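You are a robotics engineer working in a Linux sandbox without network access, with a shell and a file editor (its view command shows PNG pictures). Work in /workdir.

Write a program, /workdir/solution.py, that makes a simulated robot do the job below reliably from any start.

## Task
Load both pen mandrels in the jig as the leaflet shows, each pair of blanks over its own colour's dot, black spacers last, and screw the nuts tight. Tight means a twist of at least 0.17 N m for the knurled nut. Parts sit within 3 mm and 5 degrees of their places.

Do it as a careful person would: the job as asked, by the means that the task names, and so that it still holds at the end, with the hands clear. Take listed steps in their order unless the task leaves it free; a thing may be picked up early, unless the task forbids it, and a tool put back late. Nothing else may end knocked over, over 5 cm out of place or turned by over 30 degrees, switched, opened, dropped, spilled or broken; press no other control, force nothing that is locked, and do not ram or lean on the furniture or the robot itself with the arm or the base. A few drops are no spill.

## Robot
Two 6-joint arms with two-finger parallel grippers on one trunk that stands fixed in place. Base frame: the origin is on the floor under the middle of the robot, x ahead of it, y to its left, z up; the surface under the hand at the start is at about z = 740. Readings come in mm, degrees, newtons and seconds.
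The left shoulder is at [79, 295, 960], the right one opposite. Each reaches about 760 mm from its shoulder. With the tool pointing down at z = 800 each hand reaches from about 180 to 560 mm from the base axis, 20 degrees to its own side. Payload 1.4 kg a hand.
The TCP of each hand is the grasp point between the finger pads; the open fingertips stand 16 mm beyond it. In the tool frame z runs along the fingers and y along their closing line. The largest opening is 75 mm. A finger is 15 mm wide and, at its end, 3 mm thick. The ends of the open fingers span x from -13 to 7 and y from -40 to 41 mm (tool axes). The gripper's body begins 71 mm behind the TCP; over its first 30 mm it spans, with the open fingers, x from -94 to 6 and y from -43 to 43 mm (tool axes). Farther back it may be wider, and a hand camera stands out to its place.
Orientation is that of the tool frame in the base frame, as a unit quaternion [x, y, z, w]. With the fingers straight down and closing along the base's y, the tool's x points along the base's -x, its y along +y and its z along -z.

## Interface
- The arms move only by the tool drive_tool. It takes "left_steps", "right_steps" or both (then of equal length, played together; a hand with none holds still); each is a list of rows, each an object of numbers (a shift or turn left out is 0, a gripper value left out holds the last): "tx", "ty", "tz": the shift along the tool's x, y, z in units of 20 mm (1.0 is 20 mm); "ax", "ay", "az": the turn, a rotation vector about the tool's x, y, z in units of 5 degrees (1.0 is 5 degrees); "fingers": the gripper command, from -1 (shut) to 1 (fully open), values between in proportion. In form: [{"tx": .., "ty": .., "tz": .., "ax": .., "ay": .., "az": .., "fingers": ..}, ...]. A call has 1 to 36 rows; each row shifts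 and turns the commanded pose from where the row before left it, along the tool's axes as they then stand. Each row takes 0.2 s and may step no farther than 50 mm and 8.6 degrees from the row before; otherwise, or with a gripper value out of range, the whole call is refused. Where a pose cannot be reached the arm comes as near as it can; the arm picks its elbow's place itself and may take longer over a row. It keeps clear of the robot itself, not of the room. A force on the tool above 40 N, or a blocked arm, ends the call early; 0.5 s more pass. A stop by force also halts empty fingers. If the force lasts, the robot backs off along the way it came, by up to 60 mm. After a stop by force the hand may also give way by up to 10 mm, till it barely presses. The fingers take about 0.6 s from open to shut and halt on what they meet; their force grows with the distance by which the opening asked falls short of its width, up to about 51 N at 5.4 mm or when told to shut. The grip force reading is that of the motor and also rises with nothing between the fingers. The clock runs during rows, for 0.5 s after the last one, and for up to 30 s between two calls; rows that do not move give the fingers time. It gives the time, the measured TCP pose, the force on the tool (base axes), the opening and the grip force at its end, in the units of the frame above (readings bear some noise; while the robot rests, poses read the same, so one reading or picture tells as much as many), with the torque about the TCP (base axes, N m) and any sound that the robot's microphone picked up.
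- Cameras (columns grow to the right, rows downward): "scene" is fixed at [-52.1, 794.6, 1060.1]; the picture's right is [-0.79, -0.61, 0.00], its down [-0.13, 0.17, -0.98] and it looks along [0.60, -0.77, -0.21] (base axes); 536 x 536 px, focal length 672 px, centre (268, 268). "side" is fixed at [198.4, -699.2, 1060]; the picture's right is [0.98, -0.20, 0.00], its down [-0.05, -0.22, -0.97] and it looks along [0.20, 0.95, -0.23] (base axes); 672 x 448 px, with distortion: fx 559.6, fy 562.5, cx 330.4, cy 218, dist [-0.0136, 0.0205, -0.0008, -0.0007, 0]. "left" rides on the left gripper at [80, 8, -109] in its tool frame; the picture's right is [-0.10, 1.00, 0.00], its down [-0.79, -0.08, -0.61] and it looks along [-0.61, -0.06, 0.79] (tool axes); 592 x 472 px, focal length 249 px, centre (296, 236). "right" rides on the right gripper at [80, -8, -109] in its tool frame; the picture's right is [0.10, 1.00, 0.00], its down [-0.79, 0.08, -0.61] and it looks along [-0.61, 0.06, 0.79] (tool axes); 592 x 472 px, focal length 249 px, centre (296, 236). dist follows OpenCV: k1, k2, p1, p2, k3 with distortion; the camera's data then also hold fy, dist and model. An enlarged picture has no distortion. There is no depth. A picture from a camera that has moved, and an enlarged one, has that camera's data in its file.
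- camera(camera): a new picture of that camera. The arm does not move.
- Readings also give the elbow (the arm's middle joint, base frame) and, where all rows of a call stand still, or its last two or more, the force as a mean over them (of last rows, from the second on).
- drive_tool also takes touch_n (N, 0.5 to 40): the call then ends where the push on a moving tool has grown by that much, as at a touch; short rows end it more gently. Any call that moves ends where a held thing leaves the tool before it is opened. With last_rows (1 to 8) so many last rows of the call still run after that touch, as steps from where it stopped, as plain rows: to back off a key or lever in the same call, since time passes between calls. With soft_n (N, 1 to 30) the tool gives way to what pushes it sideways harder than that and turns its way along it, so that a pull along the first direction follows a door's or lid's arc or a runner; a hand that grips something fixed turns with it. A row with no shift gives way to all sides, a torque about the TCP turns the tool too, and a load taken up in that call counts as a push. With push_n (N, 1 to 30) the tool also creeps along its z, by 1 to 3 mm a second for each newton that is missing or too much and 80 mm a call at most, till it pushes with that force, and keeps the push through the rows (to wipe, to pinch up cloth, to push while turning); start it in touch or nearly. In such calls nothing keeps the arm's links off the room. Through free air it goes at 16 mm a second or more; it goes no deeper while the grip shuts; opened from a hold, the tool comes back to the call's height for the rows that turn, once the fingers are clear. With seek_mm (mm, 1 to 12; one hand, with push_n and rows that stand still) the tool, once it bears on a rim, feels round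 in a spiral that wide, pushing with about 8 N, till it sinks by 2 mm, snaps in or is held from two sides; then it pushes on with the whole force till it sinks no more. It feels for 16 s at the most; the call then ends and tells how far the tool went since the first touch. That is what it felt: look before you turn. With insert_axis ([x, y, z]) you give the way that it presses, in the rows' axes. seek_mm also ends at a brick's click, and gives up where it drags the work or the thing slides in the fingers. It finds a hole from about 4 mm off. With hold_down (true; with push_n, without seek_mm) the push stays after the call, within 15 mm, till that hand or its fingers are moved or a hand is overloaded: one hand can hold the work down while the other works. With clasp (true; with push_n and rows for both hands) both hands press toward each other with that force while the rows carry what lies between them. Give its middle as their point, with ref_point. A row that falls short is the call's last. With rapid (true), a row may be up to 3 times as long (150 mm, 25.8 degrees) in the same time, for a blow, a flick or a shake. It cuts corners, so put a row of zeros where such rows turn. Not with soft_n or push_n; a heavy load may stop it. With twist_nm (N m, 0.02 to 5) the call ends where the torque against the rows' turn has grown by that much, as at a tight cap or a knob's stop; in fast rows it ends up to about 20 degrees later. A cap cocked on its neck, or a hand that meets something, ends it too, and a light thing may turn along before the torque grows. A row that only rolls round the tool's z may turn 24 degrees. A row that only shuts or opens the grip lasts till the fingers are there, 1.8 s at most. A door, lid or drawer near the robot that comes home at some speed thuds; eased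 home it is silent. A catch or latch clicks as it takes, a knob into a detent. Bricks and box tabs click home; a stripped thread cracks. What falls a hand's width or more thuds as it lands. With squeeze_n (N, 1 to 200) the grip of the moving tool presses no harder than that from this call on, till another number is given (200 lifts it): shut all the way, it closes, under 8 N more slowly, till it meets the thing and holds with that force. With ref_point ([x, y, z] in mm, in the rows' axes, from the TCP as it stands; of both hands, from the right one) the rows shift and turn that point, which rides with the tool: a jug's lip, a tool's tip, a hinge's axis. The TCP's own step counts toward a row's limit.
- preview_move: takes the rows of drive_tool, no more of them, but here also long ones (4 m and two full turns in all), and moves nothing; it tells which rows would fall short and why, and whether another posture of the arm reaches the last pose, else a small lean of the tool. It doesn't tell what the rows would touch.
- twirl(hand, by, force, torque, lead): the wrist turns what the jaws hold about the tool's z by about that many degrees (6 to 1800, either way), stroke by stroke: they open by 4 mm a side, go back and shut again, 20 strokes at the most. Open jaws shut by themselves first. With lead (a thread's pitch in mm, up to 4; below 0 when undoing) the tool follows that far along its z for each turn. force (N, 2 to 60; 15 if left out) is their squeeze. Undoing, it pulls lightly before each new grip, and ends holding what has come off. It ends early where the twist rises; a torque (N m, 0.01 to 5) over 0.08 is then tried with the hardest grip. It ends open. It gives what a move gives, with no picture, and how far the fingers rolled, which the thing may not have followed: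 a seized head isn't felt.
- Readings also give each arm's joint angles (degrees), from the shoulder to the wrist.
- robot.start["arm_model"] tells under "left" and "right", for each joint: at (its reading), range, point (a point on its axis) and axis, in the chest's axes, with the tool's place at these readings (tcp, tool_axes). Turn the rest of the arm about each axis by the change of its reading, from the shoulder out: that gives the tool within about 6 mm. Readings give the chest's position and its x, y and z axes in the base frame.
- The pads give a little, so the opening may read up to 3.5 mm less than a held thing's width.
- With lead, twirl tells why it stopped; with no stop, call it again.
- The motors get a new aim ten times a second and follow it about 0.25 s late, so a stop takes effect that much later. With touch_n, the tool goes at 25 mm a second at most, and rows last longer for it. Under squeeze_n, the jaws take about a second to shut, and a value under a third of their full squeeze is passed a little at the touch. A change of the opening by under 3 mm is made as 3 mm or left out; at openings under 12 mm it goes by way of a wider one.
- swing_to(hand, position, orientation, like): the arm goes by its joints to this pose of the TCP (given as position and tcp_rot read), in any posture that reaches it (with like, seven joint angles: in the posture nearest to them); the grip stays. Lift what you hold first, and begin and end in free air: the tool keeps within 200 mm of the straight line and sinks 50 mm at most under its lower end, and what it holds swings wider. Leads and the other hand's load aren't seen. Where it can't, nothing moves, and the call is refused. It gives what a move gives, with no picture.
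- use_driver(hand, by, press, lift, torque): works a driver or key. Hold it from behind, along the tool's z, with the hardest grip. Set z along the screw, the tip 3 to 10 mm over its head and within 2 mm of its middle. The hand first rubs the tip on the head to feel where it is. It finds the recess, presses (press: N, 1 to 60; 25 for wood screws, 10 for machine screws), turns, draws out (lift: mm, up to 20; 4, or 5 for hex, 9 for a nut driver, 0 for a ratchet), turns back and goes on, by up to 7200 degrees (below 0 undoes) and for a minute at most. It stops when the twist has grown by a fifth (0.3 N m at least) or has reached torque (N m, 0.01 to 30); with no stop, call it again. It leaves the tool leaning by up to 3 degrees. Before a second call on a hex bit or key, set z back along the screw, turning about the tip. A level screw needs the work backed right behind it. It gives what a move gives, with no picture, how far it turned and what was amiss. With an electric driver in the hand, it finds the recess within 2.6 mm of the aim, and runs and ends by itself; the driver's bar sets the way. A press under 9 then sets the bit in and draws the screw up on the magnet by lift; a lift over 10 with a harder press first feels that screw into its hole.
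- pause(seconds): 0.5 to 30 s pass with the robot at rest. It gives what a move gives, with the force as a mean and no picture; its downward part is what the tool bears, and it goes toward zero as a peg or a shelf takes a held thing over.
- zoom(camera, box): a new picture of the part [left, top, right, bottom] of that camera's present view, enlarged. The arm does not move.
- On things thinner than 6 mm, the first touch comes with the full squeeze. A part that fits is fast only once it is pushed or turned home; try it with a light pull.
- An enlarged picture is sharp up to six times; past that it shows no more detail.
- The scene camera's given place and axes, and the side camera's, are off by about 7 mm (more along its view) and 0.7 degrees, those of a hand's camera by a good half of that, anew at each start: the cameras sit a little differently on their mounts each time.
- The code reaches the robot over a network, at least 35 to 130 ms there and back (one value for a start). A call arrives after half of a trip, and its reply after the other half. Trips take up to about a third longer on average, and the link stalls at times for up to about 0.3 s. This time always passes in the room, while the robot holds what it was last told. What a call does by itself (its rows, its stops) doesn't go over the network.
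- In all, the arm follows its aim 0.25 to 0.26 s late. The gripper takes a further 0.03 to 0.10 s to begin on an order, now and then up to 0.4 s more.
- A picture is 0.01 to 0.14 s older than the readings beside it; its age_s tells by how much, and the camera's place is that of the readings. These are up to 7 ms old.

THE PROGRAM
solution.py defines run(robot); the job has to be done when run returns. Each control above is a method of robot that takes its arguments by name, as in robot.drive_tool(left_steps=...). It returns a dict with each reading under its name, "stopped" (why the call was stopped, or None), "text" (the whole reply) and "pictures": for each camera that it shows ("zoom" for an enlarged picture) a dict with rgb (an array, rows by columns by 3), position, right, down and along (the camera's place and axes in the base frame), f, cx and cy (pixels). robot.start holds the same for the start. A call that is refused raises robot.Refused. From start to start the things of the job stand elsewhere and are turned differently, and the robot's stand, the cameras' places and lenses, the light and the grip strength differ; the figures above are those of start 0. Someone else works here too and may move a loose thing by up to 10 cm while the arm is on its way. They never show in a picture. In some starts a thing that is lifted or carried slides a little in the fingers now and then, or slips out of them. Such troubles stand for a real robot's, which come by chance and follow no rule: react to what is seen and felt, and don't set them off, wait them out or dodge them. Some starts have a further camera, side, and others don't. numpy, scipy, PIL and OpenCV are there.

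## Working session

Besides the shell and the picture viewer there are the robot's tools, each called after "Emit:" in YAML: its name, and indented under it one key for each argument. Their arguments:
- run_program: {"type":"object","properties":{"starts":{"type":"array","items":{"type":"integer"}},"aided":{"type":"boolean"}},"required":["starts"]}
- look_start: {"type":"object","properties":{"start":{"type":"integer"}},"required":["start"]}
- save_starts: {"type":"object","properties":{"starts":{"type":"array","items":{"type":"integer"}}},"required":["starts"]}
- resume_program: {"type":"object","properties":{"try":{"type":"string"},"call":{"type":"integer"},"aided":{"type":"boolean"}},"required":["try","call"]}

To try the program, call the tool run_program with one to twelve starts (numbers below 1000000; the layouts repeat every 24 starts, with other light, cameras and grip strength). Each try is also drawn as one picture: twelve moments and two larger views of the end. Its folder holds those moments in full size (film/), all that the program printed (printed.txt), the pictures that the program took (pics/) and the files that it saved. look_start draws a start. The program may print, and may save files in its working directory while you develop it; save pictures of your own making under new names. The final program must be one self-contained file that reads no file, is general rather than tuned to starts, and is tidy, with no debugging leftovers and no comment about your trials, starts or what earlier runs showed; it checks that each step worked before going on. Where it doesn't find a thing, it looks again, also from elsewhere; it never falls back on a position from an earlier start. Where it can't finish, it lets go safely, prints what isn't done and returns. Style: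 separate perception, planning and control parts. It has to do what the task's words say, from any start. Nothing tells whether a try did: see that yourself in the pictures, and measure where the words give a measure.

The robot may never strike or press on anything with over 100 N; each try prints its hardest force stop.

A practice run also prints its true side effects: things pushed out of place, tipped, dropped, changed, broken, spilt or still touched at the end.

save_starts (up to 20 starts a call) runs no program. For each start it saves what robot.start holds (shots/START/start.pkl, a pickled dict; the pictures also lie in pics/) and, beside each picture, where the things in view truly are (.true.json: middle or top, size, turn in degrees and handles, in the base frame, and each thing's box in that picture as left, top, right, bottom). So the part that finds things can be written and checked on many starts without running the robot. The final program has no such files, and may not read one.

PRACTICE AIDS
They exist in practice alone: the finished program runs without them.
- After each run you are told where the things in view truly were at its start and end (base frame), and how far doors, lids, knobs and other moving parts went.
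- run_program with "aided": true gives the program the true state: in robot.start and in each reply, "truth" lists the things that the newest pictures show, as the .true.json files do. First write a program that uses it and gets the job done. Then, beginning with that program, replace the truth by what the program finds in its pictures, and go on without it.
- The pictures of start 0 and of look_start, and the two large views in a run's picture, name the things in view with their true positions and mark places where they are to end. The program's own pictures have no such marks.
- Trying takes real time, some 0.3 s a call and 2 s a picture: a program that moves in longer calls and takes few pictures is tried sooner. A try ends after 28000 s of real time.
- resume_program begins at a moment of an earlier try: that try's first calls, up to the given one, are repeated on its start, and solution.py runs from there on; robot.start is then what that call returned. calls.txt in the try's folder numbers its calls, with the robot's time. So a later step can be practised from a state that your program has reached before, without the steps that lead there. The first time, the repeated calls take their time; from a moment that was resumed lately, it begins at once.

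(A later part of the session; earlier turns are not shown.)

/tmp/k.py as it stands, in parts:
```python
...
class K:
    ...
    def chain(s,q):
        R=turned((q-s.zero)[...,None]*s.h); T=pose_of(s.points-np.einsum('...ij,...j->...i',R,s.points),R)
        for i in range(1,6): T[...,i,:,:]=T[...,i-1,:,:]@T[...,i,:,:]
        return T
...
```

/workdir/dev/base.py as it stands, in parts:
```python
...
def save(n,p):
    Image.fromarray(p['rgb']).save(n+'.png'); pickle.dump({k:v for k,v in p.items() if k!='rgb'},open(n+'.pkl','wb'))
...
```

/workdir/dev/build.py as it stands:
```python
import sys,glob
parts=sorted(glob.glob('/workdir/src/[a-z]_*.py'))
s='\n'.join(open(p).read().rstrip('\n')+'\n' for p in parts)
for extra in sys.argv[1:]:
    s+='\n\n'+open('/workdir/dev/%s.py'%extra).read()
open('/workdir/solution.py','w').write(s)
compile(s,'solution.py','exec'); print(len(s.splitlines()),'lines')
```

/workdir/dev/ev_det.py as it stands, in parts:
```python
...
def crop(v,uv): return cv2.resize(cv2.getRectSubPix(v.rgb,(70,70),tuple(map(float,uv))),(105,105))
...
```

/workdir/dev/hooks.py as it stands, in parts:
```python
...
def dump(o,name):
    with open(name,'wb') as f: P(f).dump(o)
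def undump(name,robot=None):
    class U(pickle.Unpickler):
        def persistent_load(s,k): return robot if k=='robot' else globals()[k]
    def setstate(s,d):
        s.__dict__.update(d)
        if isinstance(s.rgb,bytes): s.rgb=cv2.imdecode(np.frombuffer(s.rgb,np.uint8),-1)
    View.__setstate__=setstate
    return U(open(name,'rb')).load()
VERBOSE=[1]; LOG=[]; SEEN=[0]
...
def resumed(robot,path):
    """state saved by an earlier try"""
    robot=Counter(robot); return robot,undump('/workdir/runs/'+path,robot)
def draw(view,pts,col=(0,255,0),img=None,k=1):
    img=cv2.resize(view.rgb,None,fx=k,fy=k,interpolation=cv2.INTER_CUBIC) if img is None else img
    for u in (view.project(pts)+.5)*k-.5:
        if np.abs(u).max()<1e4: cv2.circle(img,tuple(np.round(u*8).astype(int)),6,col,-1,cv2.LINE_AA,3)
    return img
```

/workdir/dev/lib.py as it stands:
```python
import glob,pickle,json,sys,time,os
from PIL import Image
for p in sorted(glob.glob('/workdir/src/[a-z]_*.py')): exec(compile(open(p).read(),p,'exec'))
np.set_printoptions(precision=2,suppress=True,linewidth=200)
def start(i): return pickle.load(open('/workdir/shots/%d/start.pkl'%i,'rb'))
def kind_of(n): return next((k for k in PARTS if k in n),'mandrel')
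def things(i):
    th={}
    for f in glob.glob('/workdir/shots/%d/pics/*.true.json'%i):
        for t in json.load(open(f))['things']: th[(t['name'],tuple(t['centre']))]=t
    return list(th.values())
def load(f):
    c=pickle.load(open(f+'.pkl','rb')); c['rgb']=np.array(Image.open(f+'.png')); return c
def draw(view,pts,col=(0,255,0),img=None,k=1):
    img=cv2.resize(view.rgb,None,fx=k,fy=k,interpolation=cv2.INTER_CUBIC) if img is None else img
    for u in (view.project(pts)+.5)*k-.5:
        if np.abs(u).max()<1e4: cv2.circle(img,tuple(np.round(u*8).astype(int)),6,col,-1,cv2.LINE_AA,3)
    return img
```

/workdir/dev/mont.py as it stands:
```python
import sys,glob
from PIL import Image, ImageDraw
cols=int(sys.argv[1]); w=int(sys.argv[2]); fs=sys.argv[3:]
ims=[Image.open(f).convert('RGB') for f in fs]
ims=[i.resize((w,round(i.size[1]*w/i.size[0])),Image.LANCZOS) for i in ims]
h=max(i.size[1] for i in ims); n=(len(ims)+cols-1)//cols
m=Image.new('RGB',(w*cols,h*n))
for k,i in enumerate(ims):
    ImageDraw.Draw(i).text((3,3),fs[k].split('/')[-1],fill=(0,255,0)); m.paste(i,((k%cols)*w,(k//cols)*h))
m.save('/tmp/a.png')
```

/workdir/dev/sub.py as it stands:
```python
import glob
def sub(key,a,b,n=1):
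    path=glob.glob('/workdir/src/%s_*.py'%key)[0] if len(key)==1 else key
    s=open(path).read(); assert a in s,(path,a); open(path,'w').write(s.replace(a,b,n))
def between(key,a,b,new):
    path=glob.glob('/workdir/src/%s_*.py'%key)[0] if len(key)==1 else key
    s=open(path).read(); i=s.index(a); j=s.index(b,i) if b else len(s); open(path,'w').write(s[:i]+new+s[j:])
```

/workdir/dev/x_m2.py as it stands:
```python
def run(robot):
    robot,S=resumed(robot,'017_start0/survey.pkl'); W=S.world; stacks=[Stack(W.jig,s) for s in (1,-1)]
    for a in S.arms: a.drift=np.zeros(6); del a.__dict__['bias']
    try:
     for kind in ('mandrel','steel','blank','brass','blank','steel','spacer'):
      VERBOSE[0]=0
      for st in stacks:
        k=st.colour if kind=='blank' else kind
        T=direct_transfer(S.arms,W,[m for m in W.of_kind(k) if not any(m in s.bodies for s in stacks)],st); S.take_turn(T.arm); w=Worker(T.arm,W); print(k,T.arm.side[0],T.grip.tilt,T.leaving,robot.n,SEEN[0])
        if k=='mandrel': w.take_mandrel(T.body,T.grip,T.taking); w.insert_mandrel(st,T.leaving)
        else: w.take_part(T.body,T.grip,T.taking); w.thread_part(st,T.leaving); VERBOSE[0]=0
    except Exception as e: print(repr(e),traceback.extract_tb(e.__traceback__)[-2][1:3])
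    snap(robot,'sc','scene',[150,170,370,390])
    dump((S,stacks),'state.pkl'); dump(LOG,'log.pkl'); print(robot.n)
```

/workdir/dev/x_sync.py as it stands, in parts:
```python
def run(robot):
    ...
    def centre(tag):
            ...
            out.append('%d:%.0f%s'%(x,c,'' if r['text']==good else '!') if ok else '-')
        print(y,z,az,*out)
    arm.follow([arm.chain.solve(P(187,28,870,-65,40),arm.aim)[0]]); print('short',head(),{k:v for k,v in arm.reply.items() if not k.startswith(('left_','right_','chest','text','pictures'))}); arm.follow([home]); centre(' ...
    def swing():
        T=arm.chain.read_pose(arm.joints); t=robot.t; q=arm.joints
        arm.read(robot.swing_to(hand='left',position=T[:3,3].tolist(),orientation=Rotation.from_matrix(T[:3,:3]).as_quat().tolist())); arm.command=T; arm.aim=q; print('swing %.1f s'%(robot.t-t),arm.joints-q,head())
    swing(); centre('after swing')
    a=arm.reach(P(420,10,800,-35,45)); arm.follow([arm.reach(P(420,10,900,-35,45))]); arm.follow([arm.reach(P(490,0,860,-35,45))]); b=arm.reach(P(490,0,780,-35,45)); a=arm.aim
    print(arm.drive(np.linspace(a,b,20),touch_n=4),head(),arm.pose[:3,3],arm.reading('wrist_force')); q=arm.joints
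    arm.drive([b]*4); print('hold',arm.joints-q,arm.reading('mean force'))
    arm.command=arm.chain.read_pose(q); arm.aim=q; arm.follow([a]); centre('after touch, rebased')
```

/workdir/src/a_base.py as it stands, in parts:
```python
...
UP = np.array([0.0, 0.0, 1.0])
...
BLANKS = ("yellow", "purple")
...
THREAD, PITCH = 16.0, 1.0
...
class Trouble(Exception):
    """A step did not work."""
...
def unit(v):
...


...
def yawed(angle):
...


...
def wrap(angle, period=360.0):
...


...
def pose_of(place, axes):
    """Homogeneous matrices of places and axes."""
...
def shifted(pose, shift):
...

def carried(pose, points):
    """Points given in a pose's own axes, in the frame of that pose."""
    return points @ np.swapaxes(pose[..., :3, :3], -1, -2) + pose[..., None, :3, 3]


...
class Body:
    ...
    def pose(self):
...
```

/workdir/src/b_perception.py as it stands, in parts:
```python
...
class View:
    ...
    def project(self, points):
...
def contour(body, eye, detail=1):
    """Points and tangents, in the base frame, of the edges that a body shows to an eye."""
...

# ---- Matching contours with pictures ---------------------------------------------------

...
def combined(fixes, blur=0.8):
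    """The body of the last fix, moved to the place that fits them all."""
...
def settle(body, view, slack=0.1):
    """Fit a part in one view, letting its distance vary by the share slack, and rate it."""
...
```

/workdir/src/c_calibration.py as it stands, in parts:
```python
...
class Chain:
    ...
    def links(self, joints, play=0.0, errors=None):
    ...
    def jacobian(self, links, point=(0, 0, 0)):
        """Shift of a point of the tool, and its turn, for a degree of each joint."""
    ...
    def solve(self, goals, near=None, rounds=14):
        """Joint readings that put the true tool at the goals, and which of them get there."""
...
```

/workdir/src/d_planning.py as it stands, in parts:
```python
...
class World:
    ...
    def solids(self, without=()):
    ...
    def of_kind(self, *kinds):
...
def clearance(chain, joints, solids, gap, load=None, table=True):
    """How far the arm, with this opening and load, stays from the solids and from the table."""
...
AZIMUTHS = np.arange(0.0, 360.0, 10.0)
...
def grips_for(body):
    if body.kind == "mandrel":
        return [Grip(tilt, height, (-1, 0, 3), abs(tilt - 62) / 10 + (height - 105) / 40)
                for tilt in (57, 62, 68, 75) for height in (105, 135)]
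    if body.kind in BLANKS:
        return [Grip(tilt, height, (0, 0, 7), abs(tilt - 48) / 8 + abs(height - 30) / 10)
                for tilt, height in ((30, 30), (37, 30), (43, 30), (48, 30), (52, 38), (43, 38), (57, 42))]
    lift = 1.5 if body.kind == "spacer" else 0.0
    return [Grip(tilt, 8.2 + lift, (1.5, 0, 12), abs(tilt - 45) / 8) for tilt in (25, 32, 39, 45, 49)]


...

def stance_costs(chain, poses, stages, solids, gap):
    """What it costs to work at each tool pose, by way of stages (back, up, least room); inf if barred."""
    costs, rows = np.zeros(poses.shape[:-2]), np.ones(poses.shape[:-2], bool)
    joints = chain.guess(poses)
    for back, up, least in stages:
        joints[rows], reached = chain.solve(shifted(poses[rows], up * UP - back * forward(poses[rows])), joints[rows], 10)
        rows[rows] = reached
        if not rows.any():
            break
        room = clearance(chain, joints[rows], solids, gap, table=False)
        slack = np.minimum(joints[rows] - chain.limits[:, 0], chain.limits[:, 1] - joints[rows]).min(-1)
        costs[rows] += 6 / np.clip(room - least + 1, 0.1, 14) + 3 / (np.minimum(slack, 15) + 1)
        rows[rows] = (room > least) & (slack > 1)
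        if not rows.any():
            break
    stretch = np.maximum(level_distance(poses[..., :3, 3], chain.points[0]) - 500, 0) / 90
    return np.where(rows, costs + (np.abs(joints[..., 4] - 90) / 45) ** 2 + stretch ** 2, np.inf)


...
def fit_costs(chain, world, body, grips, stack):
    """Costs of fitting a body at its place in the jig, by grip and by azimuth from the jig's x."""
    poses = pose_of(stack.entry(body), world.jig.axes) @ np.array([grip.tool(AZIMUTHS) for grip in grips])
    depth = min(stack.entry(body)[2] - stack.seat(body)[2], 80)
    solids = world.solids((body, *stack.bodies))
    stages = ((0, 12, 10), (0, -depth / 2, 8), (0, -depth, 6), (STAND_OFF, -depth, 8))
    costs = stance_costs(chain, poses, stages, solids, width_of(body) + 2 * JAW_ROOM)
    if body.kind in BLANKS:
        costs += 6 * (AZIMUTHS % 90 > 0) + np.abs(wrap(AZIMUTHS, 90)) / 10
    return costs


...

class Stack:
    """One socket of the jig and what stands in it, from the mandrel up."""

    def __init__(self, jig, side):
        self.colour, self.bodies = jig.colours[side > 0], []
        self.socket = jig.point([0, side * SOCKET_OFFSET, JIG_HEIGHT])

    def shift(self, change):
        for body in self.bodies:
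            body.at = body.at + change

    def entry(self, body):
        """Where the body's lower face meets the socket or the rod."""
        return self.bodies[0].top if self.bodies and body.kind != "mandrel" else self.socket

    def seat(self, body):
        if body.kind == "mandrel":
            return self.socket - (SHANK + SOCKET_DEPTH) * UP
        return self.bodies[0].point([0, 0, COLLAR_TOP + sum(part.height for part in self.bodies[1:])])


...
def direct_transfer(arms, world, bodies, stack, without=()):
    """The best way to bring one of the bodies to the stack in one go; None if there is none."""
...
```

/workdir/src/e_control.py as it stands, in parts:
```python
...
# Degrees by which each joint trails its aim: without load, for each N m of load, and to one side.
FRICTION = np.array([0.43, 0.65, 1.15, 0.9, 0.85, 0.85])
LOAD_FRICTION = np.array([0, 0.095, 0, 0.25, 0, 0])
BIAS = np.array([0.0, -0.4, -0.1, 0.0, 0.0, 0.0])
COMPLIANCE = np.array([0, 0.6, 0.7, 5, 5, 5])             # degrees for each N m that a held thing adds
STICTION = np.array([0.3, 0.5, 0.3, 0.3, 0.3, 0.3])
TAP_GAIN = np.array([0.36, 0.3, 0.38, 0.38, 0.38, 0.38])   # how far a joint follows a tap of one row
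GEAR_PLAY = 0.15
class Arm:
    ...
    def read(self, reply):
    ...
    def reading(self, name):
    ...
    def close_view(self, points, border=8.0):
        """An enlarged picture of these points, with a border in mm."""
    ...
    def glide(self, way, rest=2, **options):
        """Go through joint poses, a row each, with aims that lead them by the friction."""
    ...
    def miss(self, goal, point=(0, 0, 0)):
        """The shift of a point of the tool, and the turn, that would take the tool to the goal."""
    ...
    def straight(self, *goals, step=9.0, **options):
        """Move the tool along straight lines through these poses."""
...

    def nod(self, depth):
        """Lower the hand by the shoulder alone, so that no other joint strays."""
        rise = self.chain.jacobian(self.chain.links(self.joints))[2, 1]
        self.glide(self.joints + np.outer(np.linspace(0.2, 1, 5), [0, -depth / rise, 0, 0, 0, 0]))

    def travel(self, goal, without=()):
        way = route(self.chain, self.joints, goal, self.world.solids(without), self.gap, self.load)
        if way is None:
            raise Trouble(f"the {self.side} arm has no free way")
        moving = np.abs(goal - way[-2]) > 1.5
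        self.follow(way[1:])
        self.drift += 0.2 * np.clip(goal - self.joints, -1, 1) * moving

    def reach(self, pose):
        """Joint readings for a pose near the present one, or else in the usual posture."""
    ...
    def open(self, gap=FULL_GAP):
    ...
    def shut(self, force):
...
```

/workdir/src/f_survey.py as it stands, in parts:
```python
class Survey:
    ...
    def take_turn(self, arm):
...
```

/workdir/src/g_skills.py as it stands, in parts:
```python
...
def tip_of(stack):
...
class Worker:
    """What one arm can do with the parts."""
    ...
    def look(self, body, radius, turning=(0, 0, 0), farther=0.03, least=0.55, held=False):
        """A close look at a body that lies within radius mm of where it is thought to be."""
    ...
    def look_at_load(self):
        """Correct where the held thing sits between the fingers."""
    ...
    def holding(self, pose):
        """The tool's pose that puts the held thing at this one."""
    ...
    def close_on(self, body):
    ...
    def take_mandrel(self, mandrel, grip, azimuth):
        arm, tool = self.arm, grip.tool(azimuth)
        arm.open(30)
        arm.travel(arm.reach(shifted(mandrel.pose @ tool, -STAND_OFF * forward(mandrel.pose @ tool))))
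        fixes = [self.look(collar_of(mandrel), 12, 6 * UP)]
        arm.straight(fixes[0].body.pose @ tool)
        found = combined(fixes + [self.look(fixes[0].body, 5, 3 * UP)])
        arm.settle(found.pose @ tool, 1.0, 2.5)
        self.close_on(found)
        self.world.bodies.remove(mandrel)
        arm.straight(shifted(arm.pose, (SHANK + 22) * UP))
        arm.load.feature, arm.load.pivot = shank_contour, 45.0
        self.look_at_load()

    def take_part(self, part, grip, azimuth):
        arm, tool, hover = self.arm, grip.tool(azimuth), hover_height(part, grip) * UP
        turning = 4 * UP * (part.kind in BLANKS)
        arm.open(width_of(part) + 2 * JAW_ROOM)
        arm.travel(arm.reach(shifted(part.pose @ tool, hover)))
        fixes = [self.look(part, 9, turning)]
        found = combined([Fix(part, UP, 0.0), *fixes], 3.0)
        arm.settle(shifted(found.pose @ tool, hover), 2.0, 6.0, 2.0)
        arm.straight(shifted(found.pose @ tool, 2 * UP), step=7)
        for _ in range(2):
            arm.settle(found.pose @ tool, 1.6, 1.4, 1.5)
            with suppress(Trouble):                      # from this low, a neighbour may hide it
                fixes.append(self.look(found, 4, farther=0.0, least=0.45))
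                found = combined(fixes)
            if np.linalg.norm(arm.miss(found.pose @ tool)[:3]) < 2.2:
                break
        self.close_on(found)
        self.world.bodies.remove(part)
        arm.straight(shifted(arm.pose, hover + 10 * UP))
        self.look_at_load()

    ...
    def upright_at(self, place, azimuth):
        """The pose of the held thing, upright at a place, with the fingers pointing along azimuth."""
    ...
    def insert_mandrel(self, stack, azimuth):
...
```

```bash
cd /workdir && python3 - <<'E'
exec(open('dev/sub.py').read())
sub('a','''def carried(pose, points):''','''def swung(pose, centre, angles):
    """A pose turned about the upright through centre, rising and sinking as on the thread."""
    return pose_of(centre + np.multiply.outer(angles, UP) * PITCH / 360, yawed(angles)) @ shifted(pose, -centre)


def carried(pose, points):''')
sub('e','''BIAS = np.array([0.0, -0.4, -0.1, 0.0, 0.0, 0.0])''','''BIAS = np.array([0.0, -0.35, -0.1, 0.0, 0.0, 0.0])''')
sub('e','''FRICTION = np.array([0.43, 0.65, 1.15, 0.9, 0.85, 0.85])''','''FRICTION = np.array([0.37, 0.65, 1.0, 0.75, 0.85, 0.85])''')
sub('e','''STICTION = np.array([0.3, 0.5, 0.3, 0.3, 0.3, 0.3])''','''STICTION = np.array([0.45, 0.6, 0.45, 0.4, 0.4, 0.35])''')
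sub('e','''TAP_GAIN = np.array([0.36, 0.3, 0.38, 0.38, 0.38, 0.38])   #''','''TAP_GAIN = np.array([0.45, 0.38, 0.48, 0.4, 0.42, 0.38])   #''')
between('e','''    def nod(self, depth):''','''    def travel(''','''    def nodded(self, joints, depth):
        """These joints, with the hand lowered by the shoulder alone."""
        return joints + [0, -depth / self.chain.jacobian(self.chain.links(joints))[2, 1], 0, 0, 0, 0]

    def nod(self, depth):
        """Lower the hand in a way that lets no other joint stray."""
        self.glide(np.linspace(self.joints, self.nodded(self.joints, depth), 6)[1:])

    def above(self, pose, depth):
        """The pose from which a nod of that depth leads to this one."""
        return self.chain.pose(self.nodded(self.reach(pose), -depth))

''')
between('g','''        arm.straight(shifted(found.pose @ tool, 2 * UP), step=7)''','''        self.close_on(found)
        self.world.bodies.remove(part)''','''        arm.straight(arm.above(found.pose @ tool, 5), step=7)
        for _ in range(3):
            with suppress(Trouble):                      # from this low, a neighbour may hide it
                fixes.append(self.look(found, 5, farther=0.0, least=0.45))
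                found = combined(fixes)
            ready = arm.above(found.pose @ tool, 5)
            if np.hypot(*arm.miss(ready)[:2]) < 1.5:
                break
            arm.settle(ready, 1.1, 2.5, 1.5)
        arm.nod(0.5 - arm.miss(found.pose @ tool)[2])
        print("   pick", arm.miss(found.pose @ tool)[:3])
''')
sub('d','''    if body.kind in BLANKS:
        costs += 6 * (AZIMUTHS % 90 > 0) + np.abs(wrap(AZIMUTHS, 90)) / 10
''','''    if body.kind in BLANKS:
        costs += 6 * (AZIMUTHS % 90 > 0) + np.abs(wrap(AZIMUTHS, 90)) / 10
    if body.kind == "nut":                               # its first turn should be a long one
        steps = np.cumprod([np.roll(costs < 12, k, 1) for k in range(16)], 0).sum(0)
        costs = np.where(steps > 7, costs / 4 + 16 - steps, np.inf)
''')
sub('d','''class Stack:''','''def free_turn(arm, pose, centre, way, solids):
    """How far the hand can swing from a pose, one way round the upright through centre."""
    angles = way * np.arange(3.0, 160, 3)
    joints, reached = arm.chain.solve(swung(pose, centre, angles))
    free = (reached & (slack_of(arm.chain, joints) > 2) & (np.abs(joints[:, 4] - 90) < 60)
            & (clearance(arm.chain, joints, solids, 50) > 8))
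    return way * np.abs(angles[np.cumprod(free) > 0]).max(initial=0.0)


class Stack:''')
sub('d','''        slack = np.minimum(joints[rows] - chain.limits[:, 0], chain.limits[:, 1] - joints[rows]).min(-1)
''','''        slack = slack_of(chain, joints[rows])
''')
sub('d','''def stance_costs(''','''def slack_of(chain, joints):
    return np.minimum(joints - chain.limits[:, 0], chain.limits[:, 1] - joints).min(-1)


def stance_costs(''')
sub('e','''    def travel(self''','''    def swing(self, pose, centre, first, last, step=6.0, **options):
        """Turn the tool from a pose about the upright through centre, from one angle to another."""
        count = int(abs(last - first) / step) + 2
        angles = np.interp(np.arange(1.0, count + 1), [0, 1, count - 1, count], [0, 0.5, count - 1.5, count - 1]) / (count - 1)
        way, reached = self.chain.solve(swung(pose, centre, first + angles * (last - first)))
        if not reached.all():
            raise Trouble(f"the {self.side} arm can't swing round the nut")
        self.glide(way, **options)

    def travel(self''')
E
cat > dev/x_n1.py <<'E'
def tr(robot,name=None):
    r=robot.zoom(camera='scene',box=[180,180,280,280]) if name else robot.camera(camera='scene')
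    if name: Image.fromarray(np.asarray(r['pictures']['zoom']['rgb'])).save(name+'.png')
    return [(t['name'][:3],t['centre'],t['yaw']) for t in robot.truth if t['centre'][2]>860]
def run(robot):
    robot,S=resumed(robot,'017_start0/survey.pkl'); W=S.world; stacks=[Stack(W.jig,s) for s in (1,-1)]; st=stacks[0]; VERBOSE[0]=0
    for a in S.arms: a.drift=np.zeros(6); del a.__dict__['bias']
    try:
        T=direct_transfer(S.arms,W,W.of_kind('mandrel'),st); S.take_turn(T.arm); w=Worker(T.arm,W); w.take_mandrel(T.body,T.grip,T.taking); w.insert_mandrel(st,T.leaving)
        T=direct_transfer(S.arms,W,W.of_kind('nut'),st); print(T.arm.side,T.grip,T.leaving); S.take_turn(T.arm); w=Worker(T.arm,W); arm=T.arm
        w.take_part(T.body,T.grip,T.taking); az=W.jig.yaw+T.leaving; tip=tip_of(st)
        over=lambda rise: w.holding(w.upright_at(tip.top+rise*UP,az))
        arm.travel(arm.reach(over(30))); fixes=[w.look(tip,8,least=.15)]; tip=combined(fixes); arm.straight(over(8)); w.look_at_load()
        for _ in range(4):
            fixes.append(w.look(tip,3,least=.15)); tip=combined(fixes); miss=arm.miss(over(3),arm.load.at)
            if np.hypot(*miss[:2])<.8 and abs(miss[2])<2: break
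            arm.settle(over(3),.5,1.5,point=arm.load.at)
        st.shift(tip.top-st.bodies[0].top)
        def tell(n): print(n,arm.held.at-tip.top,'gap',arm.gap,arm.reading('wrist_force'),arm.reading('torque'),tr(robot,n),arm.reply.get('sound','')); Image.fromarray(arm.close_view(tip.top+np.array([[0,0,15],[0,0,-15]]),14).rgb[::-1,::-1]).save('h_'+n+'.png')
        tell('a0'); arm.nod(12); tell('a1')
        base=over(-5); solids=W.solids(st.bodies); far=free_turn(arm,base,tip.top,-1,solids); print('far',far)
        arm.swing(base,tip.top,0,far); tell('a2')
        arm.nod(-7); tell('a3'); arm.nod(9); tell('a4')
        base=over((arm.held.at-tip.top)[2]+.3)
        for k in range(7):
            arm.open(45); 
            if k==0: tell('b0')
            arm.swing(base,tip.top,far,0,8); m=arm.miss(base)[:3]; arm.settle(base,1.0,1.5); arm.shut(30); arm.swing(base,tip.top,0,far); base=shifted(base,far/360*UP)
            print(k,m,arm.miss(swung(base,tip.top,far))[:3],arm.gap,arm.reading('torque'),tr(robot,'c%d'%k))
    except Exception as e: print(repr(e),traceback.extract_tb(e.__traceback__)[-2][1:3])
    dump((S,stacks),'state.pkl'); dump(LOG,'log.pkl'); print(robot.n)
E
python3 dev/build.py hooks x_n1
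```

```text
2061 lines
```

Emit:
resume_program:
  try: "runs/017_start0"
  call: 71
  aided: true

```text
start 0: the program ran to its end; ended at 265 s after 55 calls; force stops 0; side effects: pm nut1 is still touched; picture: runs/026_start0/film.png
truly, at the start (base frame, mm): pen mandrel middle [486.0, 350.0, 871.0], turned -90.0 degrees; steel bushing middle [390.0, 17.0, 745.0], turned -148.0 degrees; purple pen blank middle [404.0, 116.0, 765.0], turned -113.0 degrees; brass bushing middle [403.0, -38.0, 746.0], turned -87.0 degrees; purple pen blank middle [300.0, 341.0, 765.0], turned -142.0 degrees; steel bushing middle [318.0, -14.0, 745.0], turned 45.0 degrees; black spacer middle [289.0, -52.0, 748.0], turned -99.0 degrees; pen mandrel middle [554.0, 350.0, 871.0], turned -90.0 degrees; steel bushing middle [366.0, -24.0, 745.0], turned 74.0 degrees; yellow pen blank middle [395.0, 262.0, 765.0], turned 150.0 degrees; brass bushing middle [395.0, 177.0, 746.0], turned -77.0 degrees; yellow pen blank middle [338.0, 39.0, 765.0], turned -7.0 degrees; steel bushing middle [334.0, 80.0, 745.0], turned -108.0 degrees; black spacer middle [454.0, -39.0, 748.0], turned -95.0 degrees; knurled nut middle [298.0, -175.0, 745.0], turned 119.0 degrees; knurled nut middle [407.0, -80.0, 745.0], turned -141.0 degrees
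truly, at the end (base frame, mm): pen mandrel middle [490.0, 155.0, 871.0], turned -90.0 degrees; steel bushing middle [390.0, 17.0, 745.0], turned -148.0 degrees; purple pen blank middle [404.0, 116.0, 765.0], turned -113.0 degrees; brass bushing middle [403.0, -38.0, 746.0], turned -87.0 degrees; purple pen blank middle [300.0, 341.0, 765.0], turned -142.0 degrees; steel bushing middle [318.0, -14.0, 745.0], turned 45.0 degrees; black spacer middle [289.0, -52.0, 748.0], turned -99.0 degrees; pen mandrel middle [554.0, 350.0, 871.0], turned -90.0 degrees; steel bushing middle [366.0, -24.0, 745.0], turned 74.0 degrees; yellow pen blank middle [395.0, 262.0, 765.0], turned 150.0 degrees; brass bushing middle [395.0, 177.0, 746.0], turned -77.0 degrees; yellow pen blank middle [338.0, 39.0, 765.0], turned -7.0 degrees; steel bushing middle [334.0, 80.0, 745.0], turned -108.0 degrees; black spacer middle [454.0, -39.0, 748.0], turned -95.0 degrees; knurled nut middle [299.0, -174.0, 778.0], turned 119.0 degrees; knurled nut middle [407.0, -80.0, 745.0], turned -141.0 degrees
left Grip(tilt=45, height=8.2, pinch=(1.5, 0, 12), cost=0.0) 50.0
   pick [ 0.08  0.76 -0.74]
Trouble("the left arm can't reach its goal") (2043, 'run')
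55
```

```bash
cd /workdir && python3 - <<'E'
exec(open('dev/sub.py').read())
sub('d','stages = ((0, 12, 10), (0, -depth / 2, 8)','stages = ((0, 32, 10), (0, 0, 10), (0, -depth / 2, 8)')
sub('g','arm.reach(over(30))','arm.reach(over(26))')
sub('dev/x_n1.py','over(30)','over(26)')
E
python3 dev/build.py hooks x_n1
```

```text
2061 lines
```

Emit:
resume_program:
  try: "runs/017_start0"
  call: 71
  aided: true

```text
start 0: the program ran to its end; ended at 296 s after 79 calls; force stops 0; side effects: none; picture: runs/027_start0/film.png
truly, at the start (base frame, mm): pen mandrel middle [486.0, 350.0, 871.0], turned -90.0 degrees; steel bushing middle [390.0, 17.0, 745.0], turned -148.0 degrees; purple pen blank middle [404.0, 116.0, 765.0], turned -113.0 degrees; brass bushing middle [403.0, -38.0, 746.0], turned -87.0 degrees; purple pen blank middle [300.0, 341.0, 765.0], turned -142.0 degrees; steel bushing middle [318.0, -14.0, 745.0], turned 45.0 degrees; black spacer middle [289.0, -52.0, 748.0], turned -99.0 degrees; pen mandrel middle [554.0, 350.0, 871.0], turned -90.0 degrees; steel bushing middle [366.0, -24.0, 745.0], turned 74.0 degrees; yellow pen blank middle [395.0, 262.0, 765.0], turned 150.0 degrees; brass bushing middle [395.0, 177.0, 746.0], turned -77.0 degrees; yellow pen blank middle [338.0, 39.0, 765.0], turned -7.0 degrees; steel bushing middle [334.0, 80.0, 745.0], turned -108.0 degrees; black spacer middle [454.0, -39.0, 748.0], turned -95.0 degrees; knurled nut middle [298.0, -175.0, 745.0], turned 119.0 degrees; knurled nut middle [407.0, -80.0, 745.0], turned -141.0 degrees
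truly, at the end (base frame, mm): pen mandrel middle [490.0, 155.0, 871.0], turned -93.0 degrees; steel bushing middle [390.0, 17.0, 745.0], turned -148.0 degrees; purple pen blank middle [404.0, 116.0, 765.0], turned -113.0 degrees; brass bushing middle [403.0, -38.0, 746.0], turned -87.0 degrees; purple pen blank middle [300.0, 341.0, 765.0], turned -142.0 degrees; steel bushing middle [318.0, -14.0, 745.0], turned 45.0 degrees; black spacer middle [289.0, -52.0, 748.0], turned -99.0 degrees; pen mandrel middle [554.0, 350.0, 871.0], turned -90.0 degrees; steel bushing middle [366.0, -24.0, 745.0], turned 74.0 degrees; yellow pen blank middle [395.0, 262.0, 765.0], turned 150.0 degrees; brass bushing middle [395.0, 177.0, 746.0], turned -77.0 degrees; yellow pen blank middle [338.0, 39.0, 765.0], turned -7.0 degrees; steel bushing middle [334.0, 80.0, 745.0], turned -108.0 degrees; black spacer middle [454.0, -39.0, 748.0], turned -95.0 degrees; knurled nut middle [490.0, 155.0, 985.0], turned 90.0 degrees; knurled nut middle [407.0, -80.0, 745.0], turned -141.0 degrees
left Grip(tilt=45, height=8.2, pinch=(1.5, 0, 12), cost=0.0) 40.0
   pick [ 0.01  1.44 -1.66]
a0 [0.27 0.72 3.98] gap 23.8 [-0.9  0.8 -2.1] [-0.06 -0.01 -0.01] [('pen', [490.0, 155.0, 871.0], -90.0), ('pen', [554.0, 350.0, 871.0], -90.0), ('knu', [490.0, 155.0, 997.0], -141.0)] 
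a1 [ 2.02 -0.19 -8.26] gap 24.2 [-3.   1.4 -1.3] [ 0.01 -0.01  0.  ] [('pen', [491.0, 155.0, 871.0], -90.0), ('pen', [554.0, 350.0, 871.0], -90.0), ('knu', [492.0, 154.0, 985.0], -141.0)] 
far -129.0
a2 [ 0.89 -0.21 -7.82] gap 24.2 [-5.7 -0.6 -3.2] [-0.01 -0.05  0.06] [('pen', [491.0, 155.0, 871.0], -93.0), ('pen', [554.0, 350.0, 871.0], -90.0), ('knu', [492.0, 156.0, 985.0], 90.0)] 
a3 [ 0.88  0.66 -5.97] gap 24.2 [ 2.3 -0.3 -3.7] [-0.07 -0.03  0.06] [('pen', [491.0, 156.0, 871.0], -93.0), ('pen', [554.0, 350.0, 871.0], -90.0), ('knu', [492.0, 156.0, 985.0], 90.0)] 
a4 [ 1.16 -0.54 -8.32] gap 24.2 [-5.  -0.3  1.4] [0.07 0.   0.03] [('pen', [491.0, 155.0, 871.0], -93.0), ('pen', [554.0, 350.0, 871.0], -90.0), ('knu', [492.0, 156.0, 985.0], 90.0)] 
AttributeError("'NoneType' object has no attribute 'posed'") (2049, 'tell')
79
```

```bash
cd /workdir && d=runs/027_start0; python3 dev/mont.py 4 440 $d/h_a0.png $d/h_a1.png $d/h_a2.png $d/h_a3.png $d/a0.png $d/a1.png $d/see_012.jpg $d/see_013.jpg; ls $d
```

```text
a0.png
a1.png
a2.png
a3.png
a4.png
calls.txt
film
film.png
h_a0.png
h_a1.png
h_a2.png
h_a3.png
h_a4.png
log.pkl
pics
printed.txt
see_001.jpg
see_002.jpg
see_003.jpg
see_004.jpg
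see_005.jpg
see_006.jpg
see_007.jpg
see_008.jpg
see_009.jpg
see_010.jpg
see_011.jpg
see_012.jpg
see_013.jpg
see_014.jpg
see_015.jpg
see_016.jpg
solution.py
state.pkl
```

View /tmp/a.png

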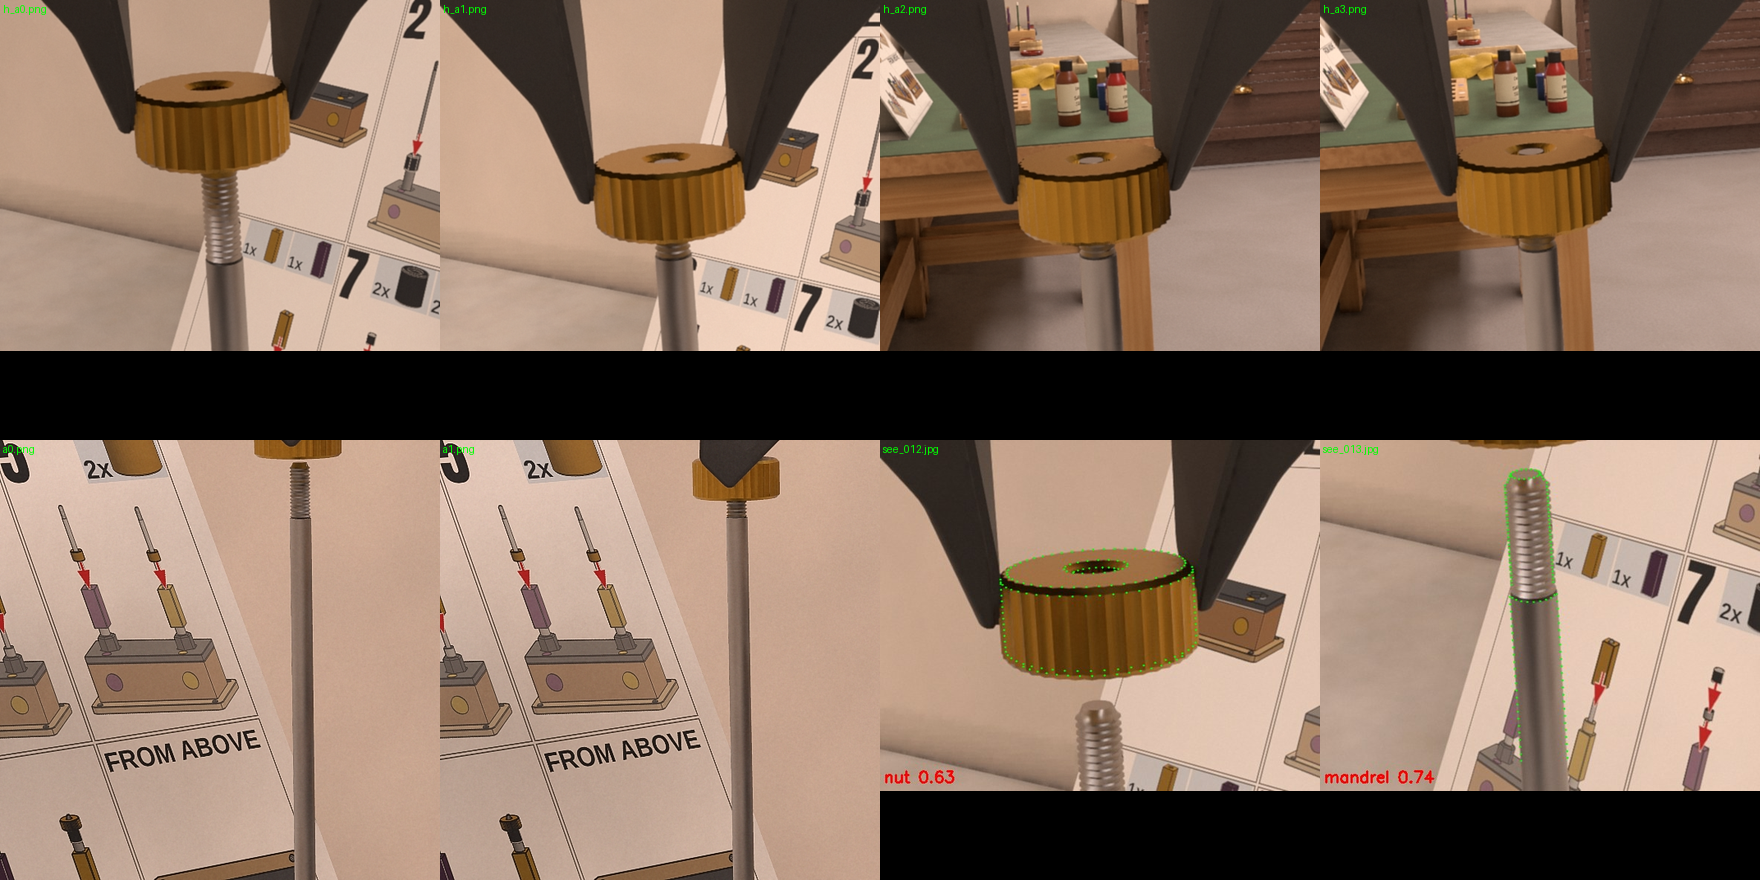

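```bash
cd /workdir && d=runs/027_start0; python3 dev/mont.py 3 592 $d/see_014.jpg $d/see_015.jpg $d/see_016.jpg; cat > /tmp/l.py <<'E'
exec(open('/workdir/dev/lib.py').read()); exec(open('/workdir/dev/hooks.py').read())
L=undump('runs/027_start0/log.pkl')
for l in L:
    if l[0]=='see' and l[1]>9: print('see',l[1],l[2].kind,l[2].at,l[3].at,l[3].top,round(l[3].score,2),l[4].eye)
E
python3 /tmp/l.py
```

```text
see 10 nut [ 295.22 -173.77  773.24] [ 295.41 -172.63  773.37] [ 295.4  -172.68  784.37] 0.65 [237.52 -48.62 813.46]
see 11 mandrel [485.62 157.66 752.79] [486.15 158.65 750.19] [486.15 158.65 990.19] 0.56 [ 373.42   78.28 1058.08]
see 12 nut [486.36 157.22 998.28] [489.34 159.91 996.76] [ 489.32  159.86 1007.76] 0.63 [ 372.88   78.97 1036.92]
see 13 mandrel [486.15 158.65 750.19] [486.69 159.44 749.97] [486.69 159.44 989.97] 0.74 [ 372.87   78.98 1036.9 ]
see 14 mandrel [486.43 159.25 750.09] [486.6  158.01 747.42] [486.6  158.01 987.42] 0.6 [ 374.16   79.68 1031.65]
see 15 mandrel [486.55 157.99 747.47] [486.29 158.04 750.19] [486.29 158.04 990.19] 0.84 [ 373.32   77.73 1030.66]
see 16 mandrel [486.58 158.28 750.05] [486.14 157.32 748.18] [486.14 157.32 988.18] 0.59 [ 374.11   78.81 1032.14]
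```

View /tmp/a.png

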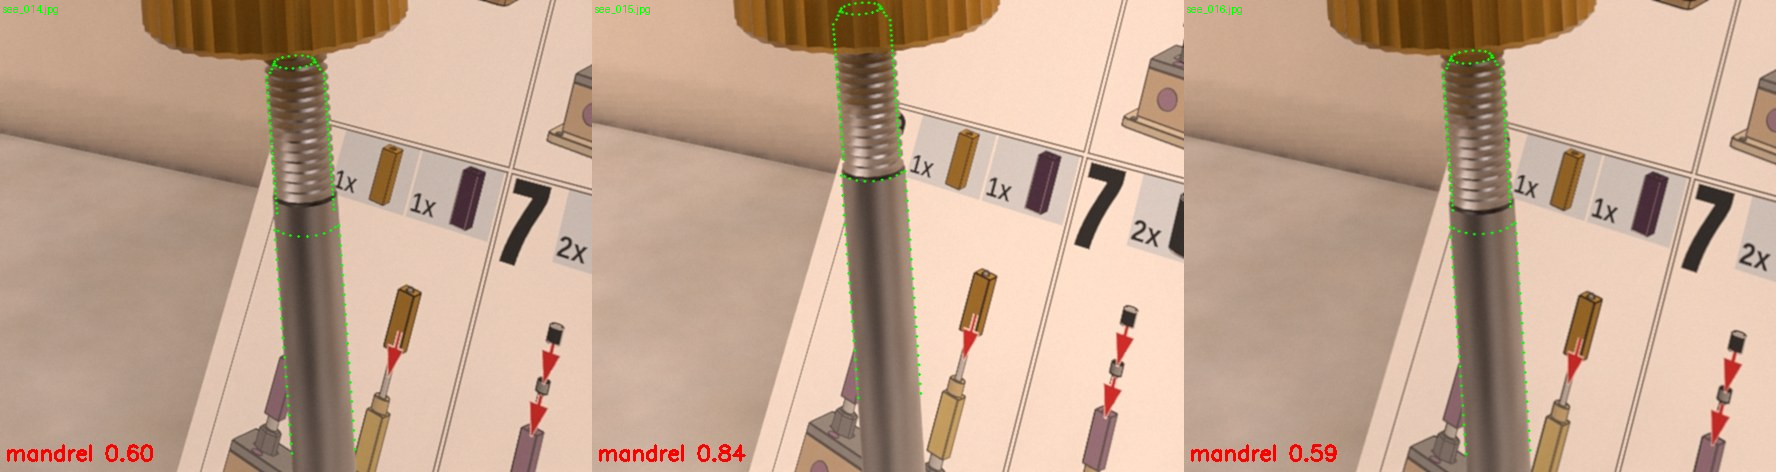

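```bash
cd /workdir && cat > /tmp/l.py <<'E'
exec(open('/workdir/dev/lib.py').read()); exec(open('/workdir/dev/hooks.py').read())
L=undump('runs/027_start0/log.pkl'); ims=[]
for l in L:
    if l[0]=='see' and l[2].kind=='nut':
        print(l[1],(l[3].middle-l[2].middle)@unit(l[2].middle-l[4].eye),l[3].score)
        v=l[4]; p=v.project(contour(l[3],v.eye,3)[0]); lo=np.maximum(p.min(0)-25,0).astype(int)*2; hi=(p.max(0)+25).astype(int)*2
        im=draw(v,contour(l[3],v.eye,3)[0],k=2)[lo[1]:hi[1],lo[0]:hi[0]][::-1,::-1]; Image.fromarray(im).save('/tmp/n%02d.png'%l[1])
Image.open('runs/027_start0/a1.png').crop((290,0,430,110)).resize((700,550),Image.LANCZOS).save('/tmp/n99.png')
E
rm -f /tmp/n*.png; python3 /tmp/l.py; python3 dev/mont.py 3 600 /tmp/n??.png
```

```text
8 1.6786540356067037 0.766719517176653
9 0.2321871738365202 0.7983295830807409
10 -0.9569910700424051 0.6542535338408847
12 4.2162377514360685 0.634633271521667
```

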